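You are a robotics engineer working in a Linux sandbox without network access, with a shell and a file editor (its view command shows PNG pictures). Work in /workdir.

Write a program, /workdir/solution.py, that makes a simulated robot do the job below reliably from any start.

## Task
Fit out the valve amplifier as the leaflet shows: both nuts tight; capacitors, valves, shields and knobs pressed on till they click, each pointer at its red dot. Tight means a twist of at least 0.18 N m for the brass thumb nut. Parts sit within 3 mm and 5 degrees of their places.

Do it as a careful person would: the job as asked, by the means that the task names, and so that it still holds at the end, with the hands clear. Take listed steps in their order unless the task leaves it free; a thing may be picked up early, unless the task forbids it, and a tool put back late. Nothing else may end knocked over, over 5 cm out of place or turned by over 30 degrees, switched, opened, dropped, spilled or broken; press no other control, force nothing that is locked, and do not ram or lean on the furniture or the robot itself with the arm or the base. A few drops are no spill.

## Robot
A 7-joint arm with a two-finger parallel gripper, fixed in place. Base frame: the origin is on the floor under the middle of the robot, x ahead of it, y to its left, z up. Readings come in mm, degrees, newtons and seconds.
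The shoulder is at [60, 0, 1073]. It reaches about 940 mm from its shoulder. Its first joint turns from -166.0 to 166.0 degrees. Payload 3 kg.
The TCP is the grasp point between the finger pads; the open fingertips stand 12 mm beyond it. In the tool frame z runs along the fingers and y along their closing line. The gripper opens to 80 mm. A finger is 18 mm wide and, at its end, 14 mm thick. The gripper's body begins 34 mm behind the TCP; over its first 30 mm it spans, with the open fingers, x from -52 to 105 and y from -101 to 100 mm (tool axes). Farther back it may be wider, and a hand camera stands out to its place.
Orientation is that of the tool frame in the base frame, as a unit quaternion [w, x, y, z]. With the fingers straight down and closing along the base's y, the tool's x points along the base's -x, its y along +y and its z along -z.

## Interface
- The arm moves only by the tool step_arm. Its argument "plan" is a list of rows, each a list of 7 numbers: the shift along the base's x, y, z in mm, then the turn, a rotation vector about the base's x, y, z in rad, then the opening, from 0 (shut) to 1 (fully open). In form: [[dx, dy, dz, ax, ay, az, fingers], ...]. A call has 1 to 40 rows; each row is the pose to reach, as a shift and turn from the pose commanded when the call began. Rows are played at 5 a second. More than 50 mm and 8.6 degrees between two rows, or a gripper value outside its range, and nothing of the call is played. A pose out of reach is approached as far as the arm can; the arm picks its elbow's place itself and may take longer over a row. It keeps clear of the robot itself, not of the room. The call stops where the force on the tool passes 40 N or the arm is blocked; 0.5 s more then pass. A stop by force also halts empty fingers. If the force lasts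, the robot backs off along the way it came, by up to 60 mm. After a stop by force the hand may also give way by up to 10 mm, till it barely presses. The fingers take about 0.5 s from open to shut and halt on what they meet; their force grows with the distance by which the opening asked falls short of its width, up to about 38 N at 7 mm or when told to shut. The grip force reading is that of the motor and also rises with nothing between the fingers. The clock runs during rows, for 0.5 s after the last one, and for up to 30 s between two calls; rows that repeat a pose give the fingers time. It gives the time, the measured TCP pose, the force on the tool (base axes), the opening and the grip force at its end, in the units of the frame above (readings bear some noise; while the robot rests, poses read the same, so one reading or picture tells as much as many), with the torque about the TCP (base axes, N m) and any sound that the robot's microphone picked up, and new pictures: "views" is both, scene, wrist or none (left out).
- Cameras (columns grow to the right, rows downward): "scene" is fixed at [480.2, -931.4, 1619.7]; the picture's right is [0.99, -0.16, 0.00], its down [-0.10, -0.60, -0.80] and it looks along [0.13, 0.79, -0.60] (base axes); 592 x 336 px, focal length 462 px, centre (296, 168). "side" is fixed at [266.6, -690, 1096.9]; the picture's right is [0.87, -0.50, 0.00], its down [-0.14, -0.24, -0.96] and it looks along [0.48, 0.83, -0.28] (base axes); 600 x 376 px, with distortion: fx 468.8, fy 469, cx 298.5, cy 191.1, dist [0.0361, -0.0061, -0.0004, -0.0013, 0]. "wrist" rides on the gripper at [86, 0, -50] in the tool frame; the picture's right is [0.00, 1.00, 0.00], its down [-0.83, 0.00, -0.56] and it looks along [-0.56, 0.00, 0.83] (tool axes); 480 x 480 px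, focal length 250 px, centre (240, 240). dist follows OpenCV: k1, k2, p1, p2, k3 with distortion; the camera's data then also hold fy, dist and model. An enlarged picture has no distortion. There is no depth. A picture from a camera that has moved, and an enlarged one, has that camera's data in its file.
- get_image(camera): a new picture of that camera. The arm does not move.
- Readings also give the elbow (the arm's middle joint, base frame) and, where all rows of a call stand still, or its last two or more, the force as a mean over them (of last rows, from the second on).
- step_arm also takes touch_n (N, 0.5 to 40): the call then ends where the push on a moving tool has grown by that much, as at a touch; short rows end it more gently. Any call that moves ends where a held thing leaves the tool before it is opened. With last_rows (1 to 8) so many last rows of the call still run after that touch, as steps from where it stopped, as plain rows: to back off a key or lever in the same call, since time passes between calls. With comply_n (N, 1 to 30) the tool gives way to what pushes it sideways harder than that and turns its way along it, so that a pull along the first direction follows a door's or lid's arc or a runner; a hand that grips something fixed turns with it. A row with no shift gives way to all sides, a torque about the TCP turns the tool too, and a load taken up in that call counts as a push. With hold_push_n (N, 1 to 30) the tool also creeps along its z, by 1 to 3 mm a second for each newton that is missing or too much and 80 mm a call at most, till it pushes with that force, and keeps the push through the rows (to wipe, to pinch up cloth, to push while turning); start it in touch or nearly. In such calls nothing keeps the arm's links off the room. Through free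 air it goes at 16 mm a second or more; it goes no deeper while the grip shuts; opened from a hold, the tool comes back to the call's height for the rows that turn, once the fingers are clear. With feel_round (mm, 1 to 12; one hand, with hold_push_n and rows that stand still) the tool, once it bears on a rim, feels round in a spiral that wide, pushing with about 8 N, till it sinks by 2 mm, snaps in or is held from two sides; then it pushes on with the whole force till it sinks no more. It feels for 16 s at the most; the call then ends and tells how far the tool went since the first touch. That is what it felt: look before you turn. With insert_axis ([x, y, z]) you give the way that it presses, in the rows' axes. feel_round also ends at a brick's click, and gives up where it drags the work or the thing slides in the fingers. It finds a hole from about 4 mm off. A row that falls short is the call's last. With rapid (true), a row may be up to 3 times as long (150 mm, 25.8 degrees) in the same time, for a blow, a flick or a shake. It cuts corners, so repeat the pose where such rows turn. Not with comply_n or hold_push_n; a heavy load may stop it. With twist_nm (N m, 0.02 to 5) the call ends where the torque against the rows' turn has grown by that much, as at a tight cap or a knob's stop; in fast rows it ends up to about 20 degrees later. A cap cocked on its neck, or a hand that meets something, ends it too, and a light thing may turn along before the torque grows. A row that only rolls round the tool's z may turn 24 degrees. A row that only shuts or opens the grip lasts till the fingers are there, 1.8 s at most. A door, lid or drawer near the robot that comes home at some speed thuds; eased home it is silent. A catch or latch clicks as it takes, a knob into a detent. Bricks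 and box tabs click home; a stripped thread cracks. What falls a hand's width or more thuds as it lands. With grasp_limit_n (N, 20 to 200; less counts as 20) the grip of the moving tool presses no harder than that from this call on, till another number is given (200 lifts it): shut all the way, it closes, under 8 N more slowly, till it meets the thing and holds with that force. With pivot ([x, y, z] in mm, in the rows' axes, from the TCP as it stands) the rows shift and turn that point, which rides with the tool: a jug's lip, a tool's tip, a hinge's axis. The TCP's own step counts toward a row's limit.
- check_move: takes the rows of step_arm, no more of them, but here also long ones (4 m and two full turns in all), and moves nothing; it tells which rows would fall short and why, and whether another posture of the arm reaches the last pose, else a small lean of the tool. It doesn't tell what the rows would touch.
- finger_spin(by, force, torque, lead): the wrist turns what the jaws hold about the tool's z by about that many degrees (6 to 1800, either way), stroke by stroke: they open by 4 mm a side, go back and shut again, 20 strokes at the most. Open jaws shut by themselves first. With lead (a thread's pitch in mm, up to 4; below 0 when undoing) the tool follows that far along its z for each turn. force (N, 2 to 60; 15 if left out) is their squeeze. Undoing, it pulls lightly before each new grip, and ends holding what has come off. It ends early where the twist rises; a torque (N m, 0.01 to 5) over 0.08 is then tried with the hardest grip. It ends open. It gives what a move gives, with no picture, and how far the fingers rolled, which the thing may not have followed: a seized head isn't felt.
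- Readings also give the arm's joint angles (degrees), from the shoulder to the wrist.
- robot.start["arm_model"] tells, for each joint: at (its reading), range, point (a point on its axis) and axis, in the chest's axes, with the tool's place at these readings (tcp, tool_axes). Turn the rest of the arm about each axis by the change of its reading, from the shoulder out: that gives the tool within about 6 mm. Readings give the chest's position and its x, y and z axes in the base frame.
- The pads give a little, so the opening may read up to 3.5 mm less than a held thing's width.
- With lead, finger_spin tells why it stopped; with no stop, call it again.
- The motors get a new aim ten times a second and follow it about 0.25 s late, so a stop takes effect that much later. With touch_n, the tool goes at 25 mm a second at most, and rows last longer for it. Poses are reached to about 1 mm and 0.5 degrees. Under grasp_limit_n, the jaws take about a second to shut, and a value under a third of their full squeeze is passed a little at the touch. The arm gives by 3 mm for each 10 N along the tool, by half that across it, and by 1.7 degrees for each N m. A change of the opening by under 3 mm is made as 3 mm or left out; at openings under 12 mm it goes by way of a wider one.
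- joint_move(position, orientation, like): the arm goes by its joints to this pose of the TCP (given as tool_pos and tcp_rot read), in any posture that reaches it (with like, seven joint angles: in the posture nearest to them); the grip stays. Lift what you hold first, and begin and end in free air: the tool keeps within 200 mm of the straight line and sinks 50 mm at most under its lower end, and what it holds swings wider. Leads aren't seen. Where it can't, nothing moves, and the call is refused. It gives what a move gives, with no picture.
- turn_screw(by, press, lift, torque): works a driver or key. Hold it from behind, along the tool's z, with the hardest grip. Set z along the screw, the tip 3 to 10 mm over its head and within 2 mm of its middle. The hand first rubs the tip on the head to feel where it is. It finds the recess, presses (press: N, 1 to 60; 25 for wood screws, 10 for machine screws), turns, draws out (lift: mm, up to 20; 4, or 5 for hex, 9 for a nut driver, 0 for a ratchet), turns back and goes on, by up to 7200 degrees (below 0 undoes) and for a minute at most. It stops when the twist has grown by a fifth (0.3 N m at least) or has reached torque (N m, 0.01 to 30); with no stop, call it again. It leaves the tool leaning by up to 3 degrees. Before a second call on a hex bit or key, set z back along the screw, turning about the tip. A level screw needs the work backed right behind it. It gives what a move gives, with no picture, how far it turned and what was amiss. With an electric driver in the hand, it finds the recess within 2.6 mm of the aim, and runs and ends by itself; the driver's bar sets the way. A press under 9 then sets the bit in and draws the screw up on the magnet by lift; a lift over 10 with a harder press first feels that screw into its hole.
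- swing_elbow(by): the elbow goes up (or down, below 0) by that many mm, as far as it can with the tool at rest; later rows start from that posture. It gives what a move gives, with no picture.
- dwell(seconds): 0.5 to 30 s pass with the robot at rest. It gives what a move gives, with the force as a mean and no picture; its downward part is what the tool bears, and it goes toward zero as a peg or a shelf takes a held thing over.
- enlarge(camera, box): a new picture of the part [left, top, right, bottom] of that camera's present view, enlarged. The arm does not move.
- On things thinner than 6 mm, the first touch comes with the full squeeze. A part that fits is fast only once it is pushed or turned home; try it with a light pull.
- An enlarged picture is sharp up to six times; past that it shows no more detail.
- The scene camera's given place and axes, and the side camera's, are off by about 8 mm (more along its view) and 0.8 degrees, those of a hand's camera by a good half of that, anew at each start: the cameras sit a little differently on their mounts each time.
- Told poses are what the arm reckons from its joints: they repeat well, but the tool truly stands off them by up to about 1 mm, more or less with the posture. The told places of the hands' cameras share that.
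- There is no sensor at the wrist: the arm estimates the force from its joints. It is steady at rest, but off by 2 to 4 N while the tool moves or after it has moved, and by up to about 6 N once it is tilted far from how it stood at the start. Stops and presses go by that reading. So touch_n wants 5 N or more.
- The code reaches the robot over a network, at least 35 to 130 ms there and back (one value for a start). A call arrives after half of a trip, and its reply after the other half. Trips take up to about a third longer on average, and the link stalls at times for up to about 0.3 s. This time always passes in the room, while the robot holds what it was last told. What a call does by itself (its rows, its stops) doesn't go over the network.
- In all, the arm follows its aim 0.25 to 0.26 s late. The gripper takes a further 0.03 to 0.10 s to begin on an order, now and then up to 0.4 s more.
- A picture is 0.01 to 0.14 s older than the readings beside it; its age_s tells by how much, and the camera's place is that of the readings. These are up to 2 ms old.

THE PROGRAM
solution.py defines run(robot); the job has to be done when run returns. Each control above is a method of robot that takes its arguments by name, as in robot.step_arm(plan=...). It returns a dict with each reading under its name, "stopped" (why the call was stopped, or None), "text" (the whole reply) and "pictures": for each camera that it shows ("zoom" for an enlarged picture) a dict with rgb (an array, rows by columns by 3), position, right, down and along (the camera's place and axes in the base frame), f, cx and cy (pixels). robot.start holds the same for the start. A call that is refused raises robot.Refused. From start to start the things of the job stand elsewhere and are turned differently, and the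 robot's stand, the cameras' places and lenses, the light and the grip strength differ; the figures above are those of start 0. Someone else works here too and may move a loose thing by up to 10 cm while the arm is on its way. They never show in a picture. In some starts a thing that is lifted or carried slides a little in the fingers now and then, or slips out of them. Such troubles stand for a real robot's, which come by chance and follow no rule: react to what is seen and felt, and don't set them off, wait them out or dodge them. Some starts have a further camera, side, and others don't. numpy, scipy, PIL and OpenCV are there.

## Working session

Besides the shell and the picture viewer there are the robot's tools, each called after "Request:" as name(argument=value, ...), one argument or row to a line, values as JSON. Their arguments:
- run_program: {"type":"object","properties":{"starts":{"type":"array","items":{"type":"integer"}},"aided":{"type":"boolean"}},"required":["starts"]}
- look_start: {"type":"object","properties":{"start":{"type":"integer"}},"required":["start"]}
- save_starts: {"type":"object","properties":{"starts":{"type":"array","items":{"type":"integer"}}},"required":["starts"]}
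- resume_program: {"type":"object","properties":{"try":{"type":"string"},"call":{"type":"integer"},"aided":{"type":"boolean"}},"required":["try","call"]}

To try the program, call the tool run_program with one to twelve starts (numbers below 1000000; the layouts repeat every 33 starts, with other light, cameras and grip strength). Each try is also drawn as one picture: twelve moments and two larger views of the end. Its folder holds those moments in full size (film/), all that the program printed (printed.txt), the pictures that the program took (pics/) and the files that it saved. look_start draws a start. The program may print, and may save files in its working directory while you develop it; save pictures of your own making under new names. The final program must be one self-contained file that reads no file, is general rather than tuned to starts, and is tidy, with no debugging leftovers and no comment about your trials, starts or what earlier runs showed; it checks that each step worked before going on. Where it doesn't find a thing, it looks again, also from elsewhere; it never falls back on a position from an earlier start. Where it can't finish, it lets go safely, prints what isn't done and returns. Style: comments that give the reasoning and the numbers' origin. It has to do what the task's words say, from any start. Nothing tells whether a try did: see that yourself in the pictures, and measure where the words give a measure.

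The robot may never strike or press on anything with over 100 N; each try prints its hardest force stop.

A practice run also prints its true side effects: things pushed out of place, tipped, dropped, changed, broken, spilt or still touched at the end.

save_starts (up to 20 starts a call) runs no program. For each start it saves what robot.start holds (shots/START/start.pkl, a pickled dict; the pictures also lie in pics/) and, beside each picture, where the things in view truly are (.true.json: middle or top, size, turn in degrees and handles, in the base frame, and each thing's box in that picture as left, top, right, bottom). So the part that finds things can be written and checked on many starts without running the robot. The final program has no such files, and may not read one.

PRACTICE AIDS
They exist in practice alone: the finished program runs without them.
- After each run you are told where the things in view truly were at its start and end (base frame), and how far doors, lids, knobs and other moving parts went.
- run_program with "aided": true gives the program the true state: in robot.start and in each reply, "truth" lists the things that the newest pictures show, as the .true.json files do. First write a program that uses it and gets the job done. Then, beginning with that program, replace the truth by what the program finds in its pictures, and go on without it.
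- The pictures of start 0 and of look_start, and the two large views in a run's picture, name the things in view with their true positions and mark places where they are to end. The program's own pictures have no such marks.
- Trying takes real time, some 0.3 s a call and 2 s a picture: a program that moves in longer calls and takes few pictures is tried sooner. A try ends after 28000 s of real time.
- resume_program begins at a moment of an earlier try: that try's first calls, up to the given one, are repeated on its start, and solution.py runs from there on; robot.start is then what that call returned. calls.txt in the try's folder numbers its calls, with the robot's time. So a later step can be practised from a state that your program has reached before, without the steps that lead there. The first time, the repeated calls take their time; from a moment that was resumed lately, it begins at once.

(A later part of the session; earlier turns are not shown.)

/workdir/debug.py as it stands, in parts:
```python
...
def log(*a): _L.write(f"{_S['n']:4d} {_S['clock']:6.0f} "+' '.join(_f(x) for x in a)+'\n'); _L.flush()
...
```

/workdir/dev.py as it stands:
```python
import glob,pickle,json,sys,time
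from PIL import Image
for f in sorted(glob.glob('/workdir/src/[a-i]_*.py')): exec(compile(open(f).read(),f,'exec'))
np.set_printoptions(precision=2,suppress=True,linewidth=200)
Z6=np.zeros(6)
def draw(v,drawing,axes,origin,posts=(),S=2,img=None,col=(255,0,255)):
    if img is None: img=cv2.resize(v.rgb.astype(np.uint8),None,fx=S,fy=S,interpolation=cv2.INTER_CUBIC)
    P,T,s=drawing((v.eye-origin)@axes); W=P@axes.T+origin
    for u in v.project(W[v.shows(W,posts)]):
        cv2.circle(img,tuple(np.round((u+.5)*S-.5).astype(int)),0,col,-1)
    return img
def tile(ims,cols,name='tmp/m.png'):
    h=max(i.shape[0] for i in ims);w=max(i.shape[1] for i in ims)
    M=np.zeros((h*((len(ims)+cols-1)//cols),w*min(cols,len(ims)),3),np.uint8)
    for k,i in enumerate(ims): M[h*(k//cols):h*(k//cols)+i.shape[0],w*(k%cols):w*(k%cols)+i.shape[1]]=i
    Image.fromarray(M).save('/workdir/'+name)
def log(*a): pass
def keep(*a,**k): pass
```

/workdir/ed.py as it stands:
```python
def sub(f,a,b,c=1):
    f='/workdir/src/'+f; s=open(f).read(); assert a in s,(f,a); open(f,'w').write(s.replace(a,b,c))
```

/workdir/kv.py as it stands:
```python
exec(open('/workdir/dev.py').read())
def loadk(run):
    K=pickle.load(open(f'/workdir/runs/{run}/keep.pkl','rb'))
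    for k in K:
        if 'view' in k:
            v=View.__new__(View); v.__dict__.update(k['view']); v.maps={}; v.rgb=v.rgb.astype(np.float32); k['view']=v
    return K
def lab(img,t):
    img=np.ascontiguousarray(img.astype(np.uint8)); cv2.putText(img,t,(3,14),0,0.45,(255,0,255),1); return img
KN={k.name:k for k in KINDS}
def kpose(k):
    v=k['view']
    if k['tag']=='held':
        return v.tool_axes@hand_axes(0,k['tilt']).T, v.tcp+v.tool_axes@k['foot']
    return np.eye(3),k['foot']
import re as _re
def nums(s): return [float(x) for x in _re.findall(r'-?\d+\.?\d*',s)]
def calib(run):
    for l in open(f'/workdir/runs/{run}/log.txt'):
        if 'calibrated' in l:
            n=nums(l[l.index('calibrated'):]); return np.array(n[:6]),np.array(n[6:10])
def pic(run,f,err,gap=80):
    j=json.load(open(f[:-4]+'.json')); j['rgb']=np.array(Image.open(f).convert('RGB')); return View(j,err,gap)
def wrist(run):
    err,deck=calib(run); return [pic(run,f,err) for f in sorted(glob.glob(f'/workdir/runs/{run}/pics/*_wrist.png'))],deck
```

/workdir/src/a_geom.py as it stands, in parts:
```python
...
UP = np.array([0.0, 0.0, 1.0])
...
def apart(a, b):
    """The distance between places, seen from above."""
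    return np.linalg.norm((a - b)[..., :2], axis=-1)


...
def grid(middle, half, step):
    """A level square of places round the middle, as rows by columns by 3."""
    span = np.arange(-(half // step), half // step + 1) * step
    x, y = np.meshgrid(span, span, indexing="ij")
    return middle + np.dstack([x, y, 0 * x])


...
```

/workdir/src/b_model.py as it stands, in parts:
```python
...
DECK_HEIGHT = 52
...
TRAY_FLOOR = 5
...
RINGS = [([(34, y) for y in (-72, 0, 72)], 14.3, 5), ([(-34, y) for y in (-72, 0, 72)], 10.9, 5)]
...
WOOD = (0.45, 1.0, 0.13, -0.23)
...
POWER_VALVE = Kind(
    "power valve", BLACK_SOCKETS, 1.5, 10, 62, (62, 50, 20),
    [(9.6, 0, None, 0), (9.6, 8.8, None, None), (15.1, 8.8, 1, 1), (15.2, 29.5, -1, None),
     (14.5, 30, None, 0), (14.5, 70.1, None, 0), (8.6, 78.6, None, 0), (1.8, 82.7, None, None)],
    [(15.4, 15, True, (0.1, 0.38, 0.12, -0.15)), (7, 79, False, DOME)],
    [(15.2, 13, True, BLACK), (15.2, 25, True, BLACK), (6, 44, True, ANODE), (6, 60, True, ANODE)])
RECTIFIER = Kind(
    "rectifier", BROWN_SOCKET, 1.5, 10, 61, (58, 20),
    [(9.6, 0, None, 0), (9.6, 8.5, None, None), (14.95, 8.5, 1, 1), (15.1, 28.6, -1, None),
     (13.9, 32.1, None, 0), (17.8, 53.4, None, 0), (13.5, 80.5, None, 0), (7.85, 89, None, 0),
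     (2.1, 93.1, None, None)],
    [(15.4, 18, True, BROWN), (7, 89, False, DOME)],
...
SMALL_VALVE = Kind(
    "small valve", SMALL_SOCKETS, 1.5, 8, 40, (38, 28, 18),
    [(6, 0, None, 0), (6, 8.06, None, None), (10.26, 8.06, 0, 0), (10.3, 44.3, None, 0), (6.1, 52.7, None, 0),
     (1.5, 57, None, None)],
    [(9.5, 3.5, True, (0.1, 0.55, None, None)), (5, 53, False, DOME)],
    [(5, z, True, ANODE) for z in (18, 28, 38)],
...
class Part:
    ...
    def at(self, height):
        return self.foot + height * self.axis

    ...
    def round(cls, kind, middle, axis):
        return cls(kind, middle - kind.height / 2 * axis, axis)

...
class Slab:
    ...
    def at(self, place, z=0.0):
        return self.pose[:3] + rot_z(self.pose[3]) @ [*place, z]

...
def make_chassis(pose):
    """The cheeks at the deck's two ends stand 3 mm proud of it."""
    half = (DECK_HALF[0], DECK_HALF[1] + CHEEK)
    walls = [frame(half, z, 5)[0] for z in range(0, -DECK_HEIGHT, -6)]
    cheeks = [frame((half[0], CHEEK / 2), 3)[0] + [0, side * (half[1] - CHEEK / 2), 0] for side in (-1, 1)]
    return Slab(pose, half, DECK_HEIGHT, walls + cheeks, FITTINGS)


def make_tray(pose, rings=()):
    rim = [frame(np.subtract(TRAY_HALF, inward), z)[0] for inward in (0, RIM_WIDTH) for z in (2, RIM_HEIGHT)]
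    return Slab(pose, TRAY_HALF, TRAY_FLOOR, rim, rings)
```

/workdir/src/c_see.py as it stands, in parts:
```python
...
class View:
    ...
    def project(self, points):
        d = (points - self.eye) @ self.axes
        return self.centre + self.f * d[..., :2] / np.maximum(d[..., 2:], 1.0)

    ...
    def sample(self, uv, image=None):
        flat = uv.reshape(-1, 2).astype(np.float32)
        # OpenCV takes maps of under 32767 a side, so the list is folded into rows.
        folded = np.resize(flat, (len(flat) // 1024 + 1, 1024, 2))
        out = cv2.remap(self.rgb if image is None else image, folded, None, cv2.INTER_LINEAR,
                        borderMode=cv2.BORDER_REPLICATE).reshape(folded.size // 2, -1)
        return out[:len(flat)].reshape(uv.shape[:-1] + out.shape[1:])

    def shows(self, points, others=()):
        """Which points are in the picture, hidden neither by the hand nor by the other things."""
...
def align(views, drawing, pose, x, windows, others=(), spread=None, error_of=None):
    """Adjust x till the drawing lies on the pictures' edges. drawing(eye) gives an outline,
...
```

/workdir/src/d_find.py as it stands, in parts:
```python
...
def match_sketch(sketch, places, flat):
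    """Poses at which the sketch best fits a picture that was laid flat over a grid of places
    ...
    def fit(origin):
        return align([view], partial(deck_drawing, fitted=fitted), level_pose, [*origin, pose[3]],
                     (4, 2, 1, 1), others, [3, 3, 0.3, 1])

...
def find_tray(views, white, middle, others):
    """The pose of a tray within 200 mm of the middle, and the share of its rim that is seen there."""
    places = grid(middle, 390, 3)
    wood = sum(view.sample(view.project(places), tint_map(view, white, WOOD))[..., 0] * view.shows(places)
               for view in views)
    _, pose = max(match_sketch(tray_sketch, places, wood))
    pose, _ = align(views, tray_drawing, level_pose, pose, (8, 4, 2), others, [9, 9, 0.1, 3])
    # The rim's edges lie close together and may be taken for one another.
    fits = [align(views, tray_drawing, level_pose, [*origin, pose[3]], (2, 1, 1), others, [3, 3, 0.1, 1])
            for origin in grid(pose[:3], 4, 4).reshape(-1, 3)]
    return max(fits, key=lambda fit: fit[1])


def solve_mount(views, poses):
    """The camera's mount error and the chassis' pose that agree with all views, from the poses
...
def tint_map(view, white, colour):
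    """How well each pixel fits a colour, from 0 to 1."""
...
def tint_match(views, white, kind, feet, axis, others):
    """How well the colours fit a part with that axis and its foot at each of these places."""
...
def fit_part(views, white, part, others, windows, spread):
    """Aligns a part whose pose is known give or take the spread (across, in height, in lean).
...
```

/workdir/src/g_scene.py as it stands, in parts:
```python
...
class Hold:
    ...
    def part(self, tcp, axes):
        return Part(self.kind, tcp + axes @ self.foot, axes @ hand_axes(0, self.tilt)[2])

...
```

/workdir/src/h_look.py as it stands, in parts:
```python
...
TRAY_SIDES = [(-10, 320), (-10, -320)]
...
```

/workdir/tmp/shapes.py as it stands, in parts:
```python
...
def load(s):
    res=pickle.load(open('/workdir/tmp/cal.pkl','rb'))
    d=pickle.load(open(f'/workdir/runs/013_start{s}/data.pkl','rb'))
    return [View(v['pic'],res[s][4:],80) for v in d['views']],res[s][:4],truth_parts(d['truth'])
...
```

```bash
cd /workdir; cat > tmp/st3.py <<'E'
exec(open('/workdir/kv.py').read())
D=pickle.load(open('/workdir/tmp/stock.pkl','rb'))
for run,A,B,deck,w in D:
    ch=make_chassis(deck)
    for views,side in zip((A,B),TRAY_SIDES):
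        middle=ch.at(side,TRAY_FLOOR-DECK_HEIGHT)
        t0=time.time()
        places = grid(middle, 390, 3)
        wood = sum(view.sample(view.project(places), tint_map(view, w, WOOD))[..., 0] * view.shows(places) for view in views)
        _, p0 = max(match_sketch(tray_sketch, places, wood))
        pose, _ = align(views, tray_drawing, level_pose, p0, (8, 4, 2), [ch], [9, 9, 0.1, 3])
        fits = [align(views, tray_drawing, level_pose, [*origin, pose[3]], (2, 1, 1), [ch], [3, 3, 0.1, 1]) for origin in grid(pose[:3], 12, 4).reshape(-1, 3)]
        fits.sort(key=lambda f:-f[1]); b=fits[0]
        sec=next(f for f in fits if apart(f[0],b[0])>2.5)
        print(run,np.array(p0)-b[0],(pose-b[0]),round(b[1],2),'| second',(sec[0]-b[0])[:2],round(sec[1],2),round(time.time()-t0,1))
E
python3 tmp/st3.py
```

```text
050_start57 [2.05 0.98 0.07 1.5 ] [0.94 0.48 0.02 0.65] 0.85 | second [4.59 0.19] 0.78 1.1
050_start57 [ 5.38 -2.36 -0.12 -1.19] [ 3.95 -0.13 -0.08 -0.17] 0.87 | second [-4.34 -0.09] 0.81 1.1
050_start56 [ 3.59 -0.29  0.11 -0.09] [ 4.56 -0.24  0.1  -0.01] 0.88 | second [ 4.61 -0.01] 0.81 1.1
050_start56 [ 2.15 -3.84 -0.23  0.27] [ 0.11 -4.12 -0.09  0.08] 0.88 | second [ 4.22 -0.02] 0.79 1.1
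050_start55 [ 1.31 -0.11 -0.11 -0.18] [ 0.03 -0.32 -0.05  0.02] 0.83 | second [4.34 0.01] 0.74 1.2
050_start55 [-3.37 -0.65 -0.08  1.76] [-3.94 -0.68 -0.07  0.85] 0.73 | second [-4.18  0.12] 0.73 1.2
050_start54 [ 4.15  1.32  0.02 -1.25] [ 4.42  0.12  0.04 -0.09] 0.86 | second [4.57 0.09] 0.78 1.2
050_start54 [ 1.36 -2.27  0.04 -0.02] [-0.17 -0.43  0.01 -0.1 ] 0.84 | second [-4.94 -0.02] 0.78 1.3
050_start53 [14.03  1.24 -0.22 -0.21] [11.89  0.14 -0.17  0.07] 0.79 | second [7.03 0.06] 0.7 1.2
050_start53 [ 0.49 -1.49 -0.35 -0.57] [-0.15 -0.01 -0.18 -0.03] 0.87 | second [ 4.3  -0.54] 0.76 1.1
050_start52 [ 1.2   0.22  0.17 -0.24] [-0.08 -0.01  0.08  0.  ] 0.91 | second [4.24 0.02] 0.84 1.2
050_start52 [ 1.81 -2.63 -0.04  0.2 ] [-0.11 -3.85  0.03  0.05] 0.85 | second [4.37 0.02] 0.82 1.2
044_start51 [-2.6   0.4   0.04 -1.48] [-3.19  0.34 -0.01 -0.74] 0.71 | second [-3.82  0.24] 0.68 1.2
044_start51 [ 0.78  2.61 -0.02  1.24] [ 0.43  3.36 -0.01  0.48] 0.66 | second [0.35 3.45] 0.65 1.1
044_start50 [ 1.39  1.08  0.04 -0.23] [-0.04 -0.01  0.02  0.01] 0.89 | second [4.2  0.03] 0.82 1.2
044_start50 [-3.83 -3.5  -0.08  1.42] [-4.25 -2.69 -0.07  0.74] 0.8 | second [-4.24 -0.09] 0.79 1.2
044_start49 [ 8.3   0.72 -0.14  0.68] [ 5.04 -0.02 -0.07  0.07] 0.84 | second [ 5.   -0.03] 0.74 1.1
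044_start49 [ 1.94 -2.11  0.03 -0.76] [-0.05 -0.27 -0.01 -0.15] 0.86 | second [-4.89 -0.08] 0.77 1.2
044_start48 [ 3.32 -0.37 -0.11 -1.45] [ 4.03 -0.29 -0.07 -0.29] 0.84 | second [ 4.36 -0.18] 0.81 1.2
044_start48 [ 3.59 -1.   -0.1  -0.65] [ 4.2   0.01 -0.03  0.05] 0.84 | second [4.21 0.03] 0.84 1.1
044_start47 [ 0.27  0.95 -0.18  0.24] [ 0.05  0.05 -0.08  0.05] 0.85 | second [-4.27 -0.2 ] 0.77 1.1
044_start47 [ 5.17 -2.25 -0.14 -1.13] [ 3.48 -0.9  -0.14 -0.68] 0.91 | second [-4.59 -0.09] 0.79 1.1
044_start46 [ 1.71  0.1   0.03 -0.25] [ 0.07 -0.08  0.01 -0.01] 0.93 | second [4.7  0.02] 0.84 1.2
044_start46 [ 1.2  -1.93 -0.08 -1.66] [-0.09 -0.5  -0.06 -0.23] 0.82 | second [-4.78 -0.42] 0.74 1.1
027_start5 [ 0.48 -0.58 -0.12  1.97] [ 0.39 -0.61 -0.07  0.54] 0.87 | second [-4.53  0.17] 0.77 1.1
027_start5 [ 0.85  2.86 -0.02  1.21] [ 0.28  3.61 -0.02  0.36] 0.63 | second [0.19 3.79] 0.63 1.2
027_start2 [-0.26 -1.04 -0.18 -0.36] [-0.05 -0.11 -0.08  0.02] 0.84 | second [4.38 0.03] 0.76 1.1
027_start2 [ 3.53 -1.39 -0.11  1.31] [ 3.82 -0.5  -0.14  0.61] 0.8 | second [ 4.83 -0.11] 0.79 1.1
027_start10 [ 1.25 -0.45  0.09 -0.24] [ 0.04 -0.05  0.04  0.01] 0.92 | second [4.64 0.01] 0.83 1.1
027_start10 [ 4.37 -0.47 -0.02 -1.08] [ 3.89  0.28 -0.02 -0.08] 0.92 | second [4.14 0.36] 0.85 1.1
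027_start0 [ 0.46  1.08 -0.14  0.06] [-0.01  0.41 -0.06  0.05] 0.87 | second [ 4.49 -0.02] 0.8 1.2
027_start0 [ 1.52 -1.68  0.04  0.81] [-0.06 -0.26  0.    0.11] 0.9 | second [ 4.42 -0.04] 0.81 1.1
023_start1 [ 3.68  0.88  0.11 -1.38] [ 3.05  0.01  0.01 -0.26] 0.9 | second [-4.65 -0.11] 0.81 1.1
023_start1 [ 1.92 -0.67 -0.06  0.74] [ 0.28 -0.6  -0.02  0.39] 0.77 | second [-4.43  0.08] 0.71 1.1
```

```bash
cd /workdir; python3 - <<'E'
from ed import sub
sub('src/d_find.py','''    pose, _ = align(views, tray_drawing, level_pose, pose, (8, 4, 2), others, [9, 9, 0.1, 3])
    # The rim's edges lie close together and may be taken for one another.
    fits = [align(views, tray_drawing, level_pose, [*origin, pose[3]], (2, 1, 1), others, [3, 3, 0.1, 1])
            for origin in grid(pose[:3], 4, 4).reshape(-1, 3)]
    return max(fits, key=lambda fit: fit[1])
''','''    pose, _ = align(views, tray_drawing, level_pose, pose, (8, 4, 2), others, [9, 9, 0.1, 3])
    # The rim's edges may be taken for one another, so the poses one rim's width away are tried too.
    for _ in range(3):
        steps = itertools.product((-4.5, 0, 4.5), (-4.5, 0, 4.5), (0,), (-1.2, 0, 1.2))
        pose, share = max((align(views, tray_drawing, level_pose, pose + step, (2, 1, 1), others, [3, 3, 0.1, 1])
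                           for step in steps), key=lambda fit: fit[1])
    return pose, share
''')
E
cat > tmp/st4.py <<'E'
exec(open('/workdir/kv.py').read())
D=pickle.load(open('/workdir/tmp/stock.pkl','rb'))
def each(views,w,part):
    out=[]
    for t in part.kind.standing:
        k=replace(part.kind,standing=[t]); out.append(tint_match(views,w,k,part.foot[None],UP,[])[0])
    return np.round(out,2)
R=[]
for run,A,B,deck,w in D:
    ch=make_chassis(deck); ps=[]
    for views,side in zip((A,B),TRAY_SIDES):
        middle=ch.at(side,TRAY_FLOOR-DECK_HEIGHT)
        pose,share=find_tray(views,w,middle,[ch]); ps.append((pose,share))
    T=make_tray(ps[0][0],RINGS); R.append(ps[0][0])
    print(run,w.round(),[round(p[1],2) for p in ps])
    for kinds,(places,radius,height) in zip(((POWER_VALVE,RECTIFIER),(SMALL_VALVE,)),RINGS):
        for kind in kinds:
            k=replace(kind, inside=(*kind.inside, [(radius, 0, 1, 1), (radius, height, 1, None)]))
            s=''
            for pl in places:
                p,sh,ti=fit_part(A,w,Part(k,T.at(pl)),[ch],(1.5,1),(1,0.05,0.01))
                s+=f' | {sh:.2f} {ti:.2f} {each(A,w,p)} d{apart(p.foot,T.at(pl)):.1f}'
            print('   ',kind.name[:5],s)
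pickle.dump(R,open('/workdir/tmp/trays.pkl','wb'))
E
python3 tmp/st4.py
```

```text
050_start57 [201. 196. 182.] [0.85, 0.87]
    power  | 0.74 0.74 [0.68 0.81] d0.3 | 0.75 0.67 [0.76 0.6 ] d0.3 | 0.65 0.29 [0.13 0.64] d0.5
    recti  | 0.61 0.49 [0.47 0.5 ] d0.4 | 0.58 0.38 [0.39 0.38] d0.5 | 0.74 0.82 [0.91 0.74] d0.8
    small  | 0.78 0.66 [0.6  0.73] d0.2 | 0.76 0.73 [0.8  0.67] d0.1 | 0.66 0.84 [1.  0.7] d0.2
050_start56 [254. 233. 193.] [0.88, 0.88]
    power  | 0.70 0.69 [0.58 0.82] d0.5 | 0.73 0.56 [0.48 0.66] d0.5 | 0.63 0.20 [0.06 0.7 ] d0.4
    recti  | 0.60 0.57 [0.52 0.62] d0.6 | 0.56 0.48 [0.53 0.45] d0.6 | 0.74 0.81 [0.96 0.68] d0.7
    small  | 0.80 0.57 [0.6  0.53] d0.4 | 0.76 0.61 [0.8  0.47] d0.4 | 0.71 0.72 [1.   0.52] d0.1
050_start55 [234. 238. 220.] [0.83, 0.73]
    power  | 0.71 0.78 [0.69 0.88] d0.7 | 0.76 0.71 [0.66 0.77] d0.6 | 0.65 0.30 [0.12 0.73] d0.4
    recti  | 0.63 0.54 [0.48 0.61] d0.8 | 0.57 0.43 [0.41 0.45] d0.6 | 0.72 0.83 [0.9  0.76] d0.8
    small  | 0.73 0.59 [0.6  0.59] d0.4 | 0.73 0.67 [0.8  0.57] d0.4 | 0.67 0.76 [1.   0.58] d0.1
050_start54 [237. 228. 199.] [0.86, 0.84]
    power  | 0.74 0.69 [0.64 0.75] d0.6 | 0.77 0.70 [0.73 0.68] d0.5 | 0.68 0.27 [0.14 0.55] d0.6
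    recti  | 0.61 0.54 [0.48 0.62] d0.6 | 0.60 0.40 [0.39 0.41] d0.6 | 0.72 0.77 [0.89 0.67] d0.9
    small  | 0.76 0.65 [0.6  0.71] d0.4 | 0.73 0.69 [0.8 0.6] d0.2 | 0.71 0.78 [1.   0.61] d0.2
050_start53 [254. 254. 236.] [0.7, 0.87]
    power  | 0.28 0.44 [0.5  0.38] d0.5 | 0.34 0.36 [0.33 0.42] d0.8 | 0.24 0.18 [0.08 0.53] d0.6
    recti  | 0.24 0.37 [0.37 0.38] d0.4 | 0.27 0.26 [0.25 0.26] d0.4 | 0.28 0.56 [0.59 0.52] d0.4
    small  | 0.50 0.37 [0.6  0.23] d0.6 | 0.57 0.35 [0.56 0.23] d0.3 | 0.35 0.36 [0.49 0.29] d0.4
050_start52 [236. 220. 196.] [0.91, 0.85]
    power  | 0.66 0.73 [0.71 0.75] d0.2 | 0.73 0.64 [0.58 0.7 ] d0.2 | 0.63 0.22 [0.06 0.82] d0.3
    recti  | 0.61 0.56 [0.5  0.63] d0.7 | 0.59 0.45 [0.44 0.47] d0.5 | 0.69 0.81 [0.94 0.69] d0.4
    small  | 0.82 0.65 [0.8  0.53] d0.3 | 0.70 0.62 [0.8  0.48] d0.1 | 0.76 0.68 [1.   0.46] d0.1
044_start51 [215. 215. 199.] [0.71, 0.66]
    power  | 0.46 0.63 [0.68 0.59] d0.4 | 0.44 0.61 [0.73 0.52] d0.1 | 0.44 0.34 [0.13 0.84] d0.3
    recti  | 0.41 0.42 [0.39 0.47] d0.6 | 0.36 0.22 [0.17 0.29] d0.9 | 0.39 0.62 [0.66 0.58] d0.6
    small  | 0.60 0.45 [0.73 0.29] d0.3 | 0.56 0.50 [0.75 0.34] d0.2 | 0.48 0.55 [0.74 0.41] d0.3
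044_start50 [254. 252. 238.] [0.89, 0.8]
    power  | 0.67 0.74 [0.67 0.82] d0.5 | 0.73 0.69 [0.67 0.7 ] d0.6 | 0.66 0.28 [0.11 0.72] d0.6
    recti  | 0.63 0.53 [0.5  0.57] d0.6 | 0.62 0.45 [0.43 0.47] d0.8 | 0.75 0.82 [0.94 0.71] d0.9
    small  | 0.86 0.64 [0.8  0.52] d0.4 | 0.76 0.63 [0.8 0.5] d0.3 | 0.78 0.73 [1.   0.53] d0.3
044_start49 [220. 202. 172.] [0.84, 0.86]
    power  | 0.69 0.67 [0.53 0.85] d0.3 | 0.71 0.55 [0.41 0.75] d0.6 | 0.64 0.20 [0.05 0.81] d0.6
    recti  | 0.58 0.60 [0.56 0.64] d0.4 | 0.56 0.44 [0.54 0.36] d0.4 | 0.70 0.81 [0.93 0.71] d0.8
    small  | 0.66 0.66 [0.8  0.56] d0.2 | 0.75 0.72 [0.8  0.66] d0.4 | 0.59 0.79 [1.   0.62] d0.1
044_start48 [172. 166. 153.] [0.84, 0.84]
    power  | 0.68 0.68 [0.67 0.69] d0.5 | 0.73 0.66 [0.83 0.53] d0.6 | 0.64 0.28 [0.18 0.44] d0.5
    recti  | 0.64 0.46 [0.42 0.51] d0.6 | 0.62 0.31 [0.32 0.3 ] d0.8 | 0.73 0.74 [0.89 0.62] d0.8
    small  | 0.83 0.70 [0.8  0.63] d0.5 | 0.79 0.68 [0.8  0.58] d0.5 | 0.77 0.76 [1.   0.58] d0.4
044_start47 [225. 221. 200.] [0.85, 0.91]
    power  | 0.63 0.77 [0.71 0.85] d0.5 | 0.78 0.75 [0.7  0.81] d0.0 | 0.67 0.30 [0.14 0.67] d0.2
    recti  | 0.57 0.54 [0.48 0.61] d0.3 | 0.56 0.43 [0.4  0.47] d0.2 | 0.71 0.85 [0.88 0.82] d0.6
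    small  | 0.67 0.72 [0.8  0.68] d0.7 | 0.68 0.74 [0.8  0.69] d0.6 | 0.71 0.77 [0.8  0.74] d0.4
044_start46 [234. 233. 218.] [0.93, 0.82]
    power  | 0.68 0.81 [0.76 0.86] d0.5 | 0.70 0.75 [0.88 0.65] d0.5 | 0.64 0.35 [0.2  0.61] d0.4
    recti  | 0.59 0.53 [0.44 0.65] d0.2 | 0.58 0.39 [0.33 0.45] d0.8 | 0.73 0.82 [0.89 0.75] d0.7
    small  | 0.79 0.73 [0.8  0.68] d0.5 | 0.77 0.83 [1.   0.68] d0.6 | 0.72 0.80 [1.   0.63] d0.4
027_start5 [240. 235. 215.] [0.87, 0.63]
    power  | 0.69 0.77 [0.67 0.87] d0.5 | 0.77 0.75 [0.67 0.84] d0.5 | 0.66 0.32 [0.14 0.74] d0.7
    recti  | 0.51 0.56 [0.5  0.64] d0.5 | 0.57 0.44 [0.42 0.47] d0.5 | 0.72 0.85 [0.91 0.79] d0.7
    small  | 0.75 0.72 [0.8  0.67] d0.4 | 0.81 0.71 [0.8  0.63] d0.7 | 0.68 0.81 [1.   0.65] d0.1
027_start2 [251. 235. 201.] [0.84, 0.8]
    power  | 0.59 0.73 [0.68 0.78] d0.3 | 0.75 0.70 [0.72 0.69] d0.4 | 0.66 0.26 [0.12 0.55] d0.4
    recti  | 0.61 0.55 [0.47 0.65] d0.6 | 0.60 0.37 [0.35 0.39] d0.3 | 0.68 0.79 [0.9  0.69] d0.5
    small  | 0.56 0.69 [0.8  0.61] d0.4 | 0.72 0.68 [0.8  0.58] d0.7 | 0.63 0.84 [0.99 0.72] d0.8
027_start10 [229. 223. 206.] [0.92, 0.92]
    power  | 0.66 0.77 [0.67 0.88] d0.3 | 0.74 0.72 [0.73 0.73] d0.2 | 0.63 0.29 [0.1  0.83] d0.3
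    recti  | 0.51 0.58 [0.5  0.68] d0.2 | 0.58 0.45 [0.42 0.47] d0.3 | 0.73 0.81 [0.93 0.7 ] d0.7
    small  | 0.67 0.66 [0.8  0.57] d0.7 | 0.75 0.67 [0.8  0.56] d0.3 | 0.72 0.80 [1.   0.65] d0.2
027_start0 [240. 242. 224.] [0.87, 0.9]
    power  | 0.68 0.75 [0.75 0.75] d0.4 | 0.73 0.77 [0.85 0.7 ] d0.2 | 0.71 0.39 [0.28 0.55] d0.1
    recti  | 0.59 0.51 [0.41 0.65] d0.2 | 0.58 0.37 [0.28 0.48] d0.1 | 0.69 0.74 [0.81 0.68] d0.2
    small  | 0.76 0.76 [0.8  0.75] d0.2 | 0.78 0.76 [0.8  0.72] d0.3 | 0.73 0.86 [1.   0.75] d0.2
023_start1 [254. 251. 233.] [0.9, 0.77]
    power  | 0.65 0.68 [0.64 0.73] d0.6 | 0.74 0.64 [0.61 0.67] d0.4 | 0.64 0.25 [0.09 0.74] d0.5
    recti  | 0.58 0.54 [0.53 0.56] d0.7 | 0.57 0.46 [0.49 0.43] d0.6 | 0.74 0.83 [0.93 0.73] d0.6
    small  | 0.78 0.63 [0.8  0.51] d0.5 | 0.79 0.61 [0.8  0.47] d0.3 | 0.74 0.77 [1.  0.6] d0.1Traceback (most recent call last):
  File "<stdin>", line 2, in <module>
  File "/workdir/ed.py", line 2, in sub
    f='/workdir/src/'+f; s=open(f).read(); assert a in s,(f,a); open(f,'w').write(s.replace(a,b,c))
                           ~~~~^^^
FileNotFoundError: [Errno 2] No such file or directory: '/workdir/src/src/d_find.py'
```

```bash
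cd /workdir; python3 - <<'E'
from ed import sub
sub('d_find.py','''    pose, _ = align(views, tray_drawing, level_pose, pose, (8, 4, 2), others, [9, 9, 0.1, 3])
    # The rim's edges lie close together and may be taken for one another.
    fits = [align(views, tray_drawing, level_pose, [*origin, pose[3]], (2, 1, 1), others, [3, 3, 0.1, 1])
            for origin in grid(pose[:3], 4, 4).reshape(-1, 3)]
    return max(fits, key=lambda fit: fit[1])
''','''    pose, _ = align(views, tray_drawing, level_pose, pose, (8, 4, 2), others, [9, 9, 0.1, 3])
    # The rim's edges may be taken for one another, so the poses one rim's width away are tried too.
    for _ in range(3):
        steps = itertools.product((-4.5, 0, 4.5), (-4.5, 0, 4.5), (0,), (-1.2, 0, 1.2))
        pose, share = max((align(views, tray_drawing, level_pose, pose + step, (2, 1, 1), others, [3, 3, 0.1, 1])
                           for step in steps), key=lambda fit: fit[1])
    return pose, share
''')
E
python3 tmp/st4.py > tmp/o.txt; grep start tmp/o.txt; grep -A3 "start53\|start51" tmp/o.txt
```

```text
050_start57 [201. 196. 182.] [0.86, 0.88]
050_start56 [254. 233. 193.] [0.88, 0.89]
050_start55 [234. 238. 220.] [0.83, 0.85]
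050_start54 [237. 228. 199.] [0.87, 0.88]
050_start53 [254. 254. 236.] [0.79, 0.88]
050_start52 [236. 220. 196.] [0.91, 0.86]
044_start51 [215. 215. 199.] [0.87, 0.86]
044_start50 [254. 252. 238.] [0.89, 0.89]
044_start49 [220. 202. 172.] [0.84, 0.86]
044_start48 [172. 166. 153.] [0.84, 0.86]
044_start47 [225. 221. 200.] [0.85, 0.93]
044_start46 [234. 233. 218.] [0.93, 0.84]
027_start5 [240. 235. 215.] [0.89, 0.86]
027_start2 [251. 235. 201.] [0.84, 0.84]
027_start10 [229. 223. 206.] [0.91, 0.92]
027_start0 [240. 242. 224.] [0.87, 0.9]
023_start1 [254. 251. 233.] [0.89, 0.87]
050_start53 [254. 254. 236.] [0.79, 0.88]
    power  | 0.65 0.61 [0.55 0.67] d0.5 | 0.71 0.49 [0.34 0.71] d0.7 | 0.64 0.22 [0.07 0.71] d0.6
    recti  | 0.59 0.52 [0.55 0.49] d0.7 | 0.51 0.45 [0.52 0.39] d0.7 | 0.68 0.80 [0.92 0.7 ] d0.9
    small  | 0.60 0.53 [0.6  0.46] d0.5 | 0.66 0.59 [0.8  0.44] d0.6 | 0.57 0.67 [0.79 0.58] d0.3
--
044_start51 [215. 215. 199.] [0.87, 0.86]
    power  | 0.68 0.75 [0.69 0.82] d0.4 | 0.75 0.77 [0.79 0.76] d0.5 | 0.66 0.35 [0.16 0.77] d0.6
    recti  | 0.57 0.52 [0.46 0.6 ] d0.3 | 0.61 0.39 [0.36 0.43] d0.7 | 0.72 0.82 [0.88 0.77] d0.8
    small  | 0.82 0.68 [0.8  0.59] d0.7 | 0.72 0.69 [0.8  0.61] d0.5 | 0.73 0.82 [1.   0.67] d0.2
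```

```bash
cd /workdir; cat > tmp/st5.py <<'E'
exec(open('/workdir/kv.py').read())
D=pickle.load(open('/workdir/tmp/stock.pkl','rb')); R=pickle.load(open('/workdir/tmp/trays.pkl','rb'))
def col(views,w,foot,r,z,flank):
    C=[]
    for v in views:
        e=v.eye-foot
        if flank and np.hypot(*e[:2])<0.27*e[2]: continue
        a=math.atan2(e[1],e[0])+(np.array([-0.7,0,0.7]) if flank else np.arange(6)*np.pi/3)
        C.append(v.sample(v.project(foot+np.c_[r*np.cos(a),r*np.sin(a),z+0*a]))/w+0.03)
    if not C: return np.zeros((0,3))
    C=np.concatenate(C); return np.c_[C.mean(1),np.log(C[:,0]/C[:,1]),np.log(C[:,2]/C[:,1])]
for (run,A,B,deck,w),tp in zip(D,R):
    T=make_tray(tp)
    P=np.concatenate([col(A,w,T.at(p),15.4,15,True) for p in ((34,-72),(34,0))])
    Q=col(A,w,T.at((34,72)),15.4,18,True)
    S=np.concatenate([col(A,w,T.at((-34,y)),5,53,False) for y in (-72,0,72)])
    Wd=np.concatenate([col(A,w,T.at((0,y)),3,0,False) for y in (-36,36)])
    print(run[-2:],w.round(),'power',np.median(P,0),P.std(0),'rect',np.median(Q,0),'dome',np.median(S,0),S.std(0),'wood',np.median(Wd,0))
E
python3 tmp/st5.py
```

```text
57 [201. 196. 182.] power [ 0.36  0.17 -0.23] [0.05 0.02 0.06] rect [ 0.4   0.35 -0.34] dome [0.63 0.01 0.01] [0.1  0.05 0.07] wood [ 1.03  0.08 -0.15]
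56 [254. 233. 193.] power [ 0.33  0.2  -0.28] [0.05 0.01 0.07] rect [ 0.36  0.37 -0.38] dome [ 0.56  0.05 -0.04] [0.09 0.05 0.1 ] wood [ 0.92  0.07 -0.14]
55 [234. 238. 220.] power [ 0.33  0.15 -0.26] [0.06 0.01 0.05] rect [ 0.35  0.32 -0.36] dome [ 0.58  0.02 -0.04] [0.08 0.05 0.09] wood [ 0.92  0.07 -0.16]
54 [237. 228. 199.] power [ 0.31  0.16 -0.24] [0.06 0.03 0.06] rect [ 0.38  0.34 -0.35] dome [ 0.57 -0.    0.02] [0.1  0.05 0.09] wood [ 0.96  0.08 -0.16]
53 [254. 254. 236.] power [ 0.49  0.22 -0.23] [0.11 0.02 0.04] rect [ 0.44  0.38 -0.34] dome [ 0.7   0.08 -0.04] [0.07 0.04 0.07] wood [ 1.01 -0.   -0.07]
52 [236. 220. 196.] power [ 0.34  0.18 -0.23] [0.07 0.03 0.06] rect [ 0.35  0.36 -0.41] dome [ 0.56  0.03 -0.06] [0.12 0.06 0.1 ] wood [ 0.98  0.05 -0.14]
51 [215. 215. 199.] power [ 0.34  0.15 -0.23] [0.05 0.02 0.04] rect [ 0.39  0.35 -0.32] dome [ 0.57  0.02 -0.01] [0.14 0.05 0.08] wood [ 1.    0.09 -0.15]
50 [254. 252. 238.] power [ 0.31  0.19 -0.24] [0.06 0.02 0.06] rect [ 0.37  0.38 -0.35] dome [ 0.57  0.04 -0.05] [0.13 0.05 0.08] wood [ 0.95  0.04 -0.15]
49 [220. 202. 172.] power [ 0.38  0.19 -0.31] [0.08 0.01 0.02] rect [ 0.36  0.36 -0.4 ] dome [ 0.6   0.02 -0.05] [0.09 0.05 0.08] wood [ 0.96  0.09 -0.21]
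48 [172. 166. 153.] power [ 0.37  0.13 -0.19] [0.08 0.03 0.07] rect [ 0.41  0.34 -0.36] dome [0.67 0.   0.03] [0.15 0.05 0.08] wood [ 1.15  0.07 -0.12]
47 [225. 221. 200.] power [ 0.35  0.16 -0.24] [0.08 0.02 0.05] rect [ 0.38  0.34 -0.35] dome [ 0.62  0.02 -0.01] [0.09 0.04 0.06] wood [ 0.98  0.07 -0.15]
46 [234. 233. 218.] power [ 0.31  0.15 -0.2 ] [0.05 0.01 0.05] rect [ 0.33  0.34 -0.34] dome [ 0.57 -0.01 -0.01] [0.08 0.05 0.07] wood [ 0.95  0.06 -0.12]
t5 [240. 235. 215.] power [ 0.33  0.17 -0.27] [0.06 0.01 0.05] rect [ 0.34  0.33 -0.36] dome [ 0.56  0.03 -0.03] [0.06 0.05 0.08] wood [ 0.89  0.07 -0.16]
t2 [251. 235. 201.] power [ 0.3   0.16 -0.23] [0.07 0.01 0.08] rect [ 0.38  0.35 -0.33] dome [0.62 0.03 0.02] [0.1  0.06 0.09] wood [ 0.89  0.11 -0.17]
10 [229. 223. 206.] power [ 0.31  0.17 -0.26] [0.05 0.02 0.06] rect [ 0.38  0.35 -0.37] dome [ 0.59  0.02 -0.05] [0.09 0.05 0.08] wood [ 0.99  0.06 -0.15]
t0 [240. 242. 224.] power [ 0.28  0.12 -0.18] [0.08 0.03 0.06] rect [ 0.33  0.3  -0.3 ] dome [ 0.53 -0.03  0.03] [0.1  0.04 0.06] wood [ 0.95  0.07 -0.13]
t1 [254. 251. 233.] power [ 0.31  0.2  -0.24] [0.06 0.02 0.06] rect [ 0.37  0.37 -0.34] dome [ 0.56  0.06 -0.05] [0.12 0.05 0.09] wood [ 0.94  0.07 -0.15]
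```

```bash
cd /workdir; cat > tmp/st6.py <<'E'
exec(open('/workdir/tmp/st5.py').read().split('for (run')[0])
for run,A,B,deck,w in D[:13]:
    try: K=loadk(run)
    except Exception as e: continue
    for tag in ('close','seat'):
        P=[col([k['view']],w,k['foot'],15.4,15,True) for k in K if k['tag']==tag and k['kind']=='power valve']
        if P and len(np.concatenate(P)): print(run,tag,[np.median(p,0) for p in P if len(p)])
E
python3 tmp/st6.py; grep -h "close \(power\|rect\|small\)" runs/050*/log.txt | awk '{print $4,$(NF-1),$NF}' | sort | tr '\n' ';'
```

```text
050_start57 close [array([ 0.4 ,  0.16, -0.17], dtype=float32), array([ 0.4 ,  0.15, -0.19], dtype=float32)]
050_start57 seat [array([ 0.46,  0.03, -0.02], dtype=float32), array([ 0.5 ,  0.04, -0.01], dtype=float32)]
050_start56 close [array([ 0.38,  0.2 , -0.25], dtype=float32), array([ 0.43,  0.21, -0.26], dtype=float32)]
050_start56 seat [array([ 0.41,  0.06, -0.04], dtype=float32), array([ 0.38,  0.07, -0.06], dtype=float32)]
050_start55 close [array([ 0.32,  0.15, -0.26], dtype=float32), array([ 0.37,  0.16, -0.24], dtype=float32)]
050_start55 seat [array([ 0.41,  0.03, -0.07], dtype=float32), array([ 0.43,  0.04, -0.06], dtype=float32)]
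050_start54 close [array([ 0.33,  0.14, -0.22], dtype=float32), array([ 0.36,  0.15, -0.21], dtype=float32)]
050_start54 seat [array([ 0.36,  0.02, -0.03], dtype=float32), array([ 0.45,  0.03, -0.02], dtype=float32)]
050_start52 close [array([ 0.32,  0.2 , -0.26], dtype=float32), array([ 0.38,  0.17, -0.23], dtype=float32)]
050_start52 seat [array([ 0.41,  0.04, -0.1 ], dtype=float32), array([ 0.43,  0.03, -0.13], dtype=float32)]
044_start51 close [array([ 0.35,  0.13, -0.16], dtype=float32), array([ 0.44,  0.15, -0.17], dtype=float32)]
044_start51 seat [array([ 0.38,  0.04, -0.03], dtype=float32), array([ 0.45,  0.01, -0.04], dtype=float32)]
044_start50 close [array([ 0.35,  0.19, -0.21], dtype=float32), array([ 0.36,  0.18, -0.24], dtype=float32)]
044_start50 seat [array([ 0.43,  0.05, -0.08], dtype=float32), array([ 0.48,  0.06, -0.04], dtype=float32)]
044_start49 close [array([ 0.26,  0.19, -0.28], dtype=float32), array([ 0.28,  0.18, -0.28], dtype=float32)]
044_start49 seat [array([ 0.38,  0.05, -0.08], dtype=float32), array([ 0.43,  0.05, -0.07], dtype=float32)]
044_start48 close [array([ 0.37,  0.13, -0.15], dtype=float32), array([ 0.42,  0.17, -0.15], dtype=float32)]
044_start48 seat [array([ 0.4 , -0.01, -0.03], dtype=float32), array([0.4 , 0.05, 0.01], dtype=float32)]
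044_start47 close [array([ 0.38,  0.17, -0.21], dtype=float32), array([ 0.39,  0.16, -0.22], dtype=float32)]
044_start47 seat [array([ 0.42,  0.04, -0.05], dtype=float32), array([ 0.39,  0.03, -0.05], dtype=float32)]
044_start46 close [array([ 0.41,  0.15, -0.2 ], dtype=float32), array([ 0.46,  0.15, -0.21], dtype=float32), array([ 0.46,  0.15, -0.22], dtype=float32)]
044_start46 seat [array([ 0.33,  0.02, -0.03], dtype=float32), array([ 0.33,  0.03, -0.04], dtype=float32)]
027_start5 close [array([ 0.34,  0.17, -0.22], dtype=float32), array([ 0.36,  0.16, -0.23], dtype=float32)]
027_start5 seat [array([ 0.38,  0.04, -0.05], dtype=float32), array([ 0.43,  0.04, -0.06], dtype=float32)]
power 0.58 0.68;power 0.58 0.77;power 0.59 0.71;power 0.61 0.70;power 0.62 0.59;power 0.63 0.61;power 0.63 0.65;power 0.63 0.66;power 0.63 0.70;power 0.65 0.67;rectifier 0.55 0.81;rectifier 0.56 0.73;rectifier 0.56 0.84;rectifier 0.58 0.78;rectifier 0.61 0.85;small 0.76 0.73;small 0.76 0.76;small 0.77 0.74;small 0.77 0.76;small 0.77 0.79;small 0.77 0.83;small 0.78 0.74;small 0.78 0.75;small 0.78 0.78;small 0.78 0.79;small 0.78 0.85;small 0.81 0.78;small 0.81 0.81;small 0.83 0.67;small 0.83 0.76;
```

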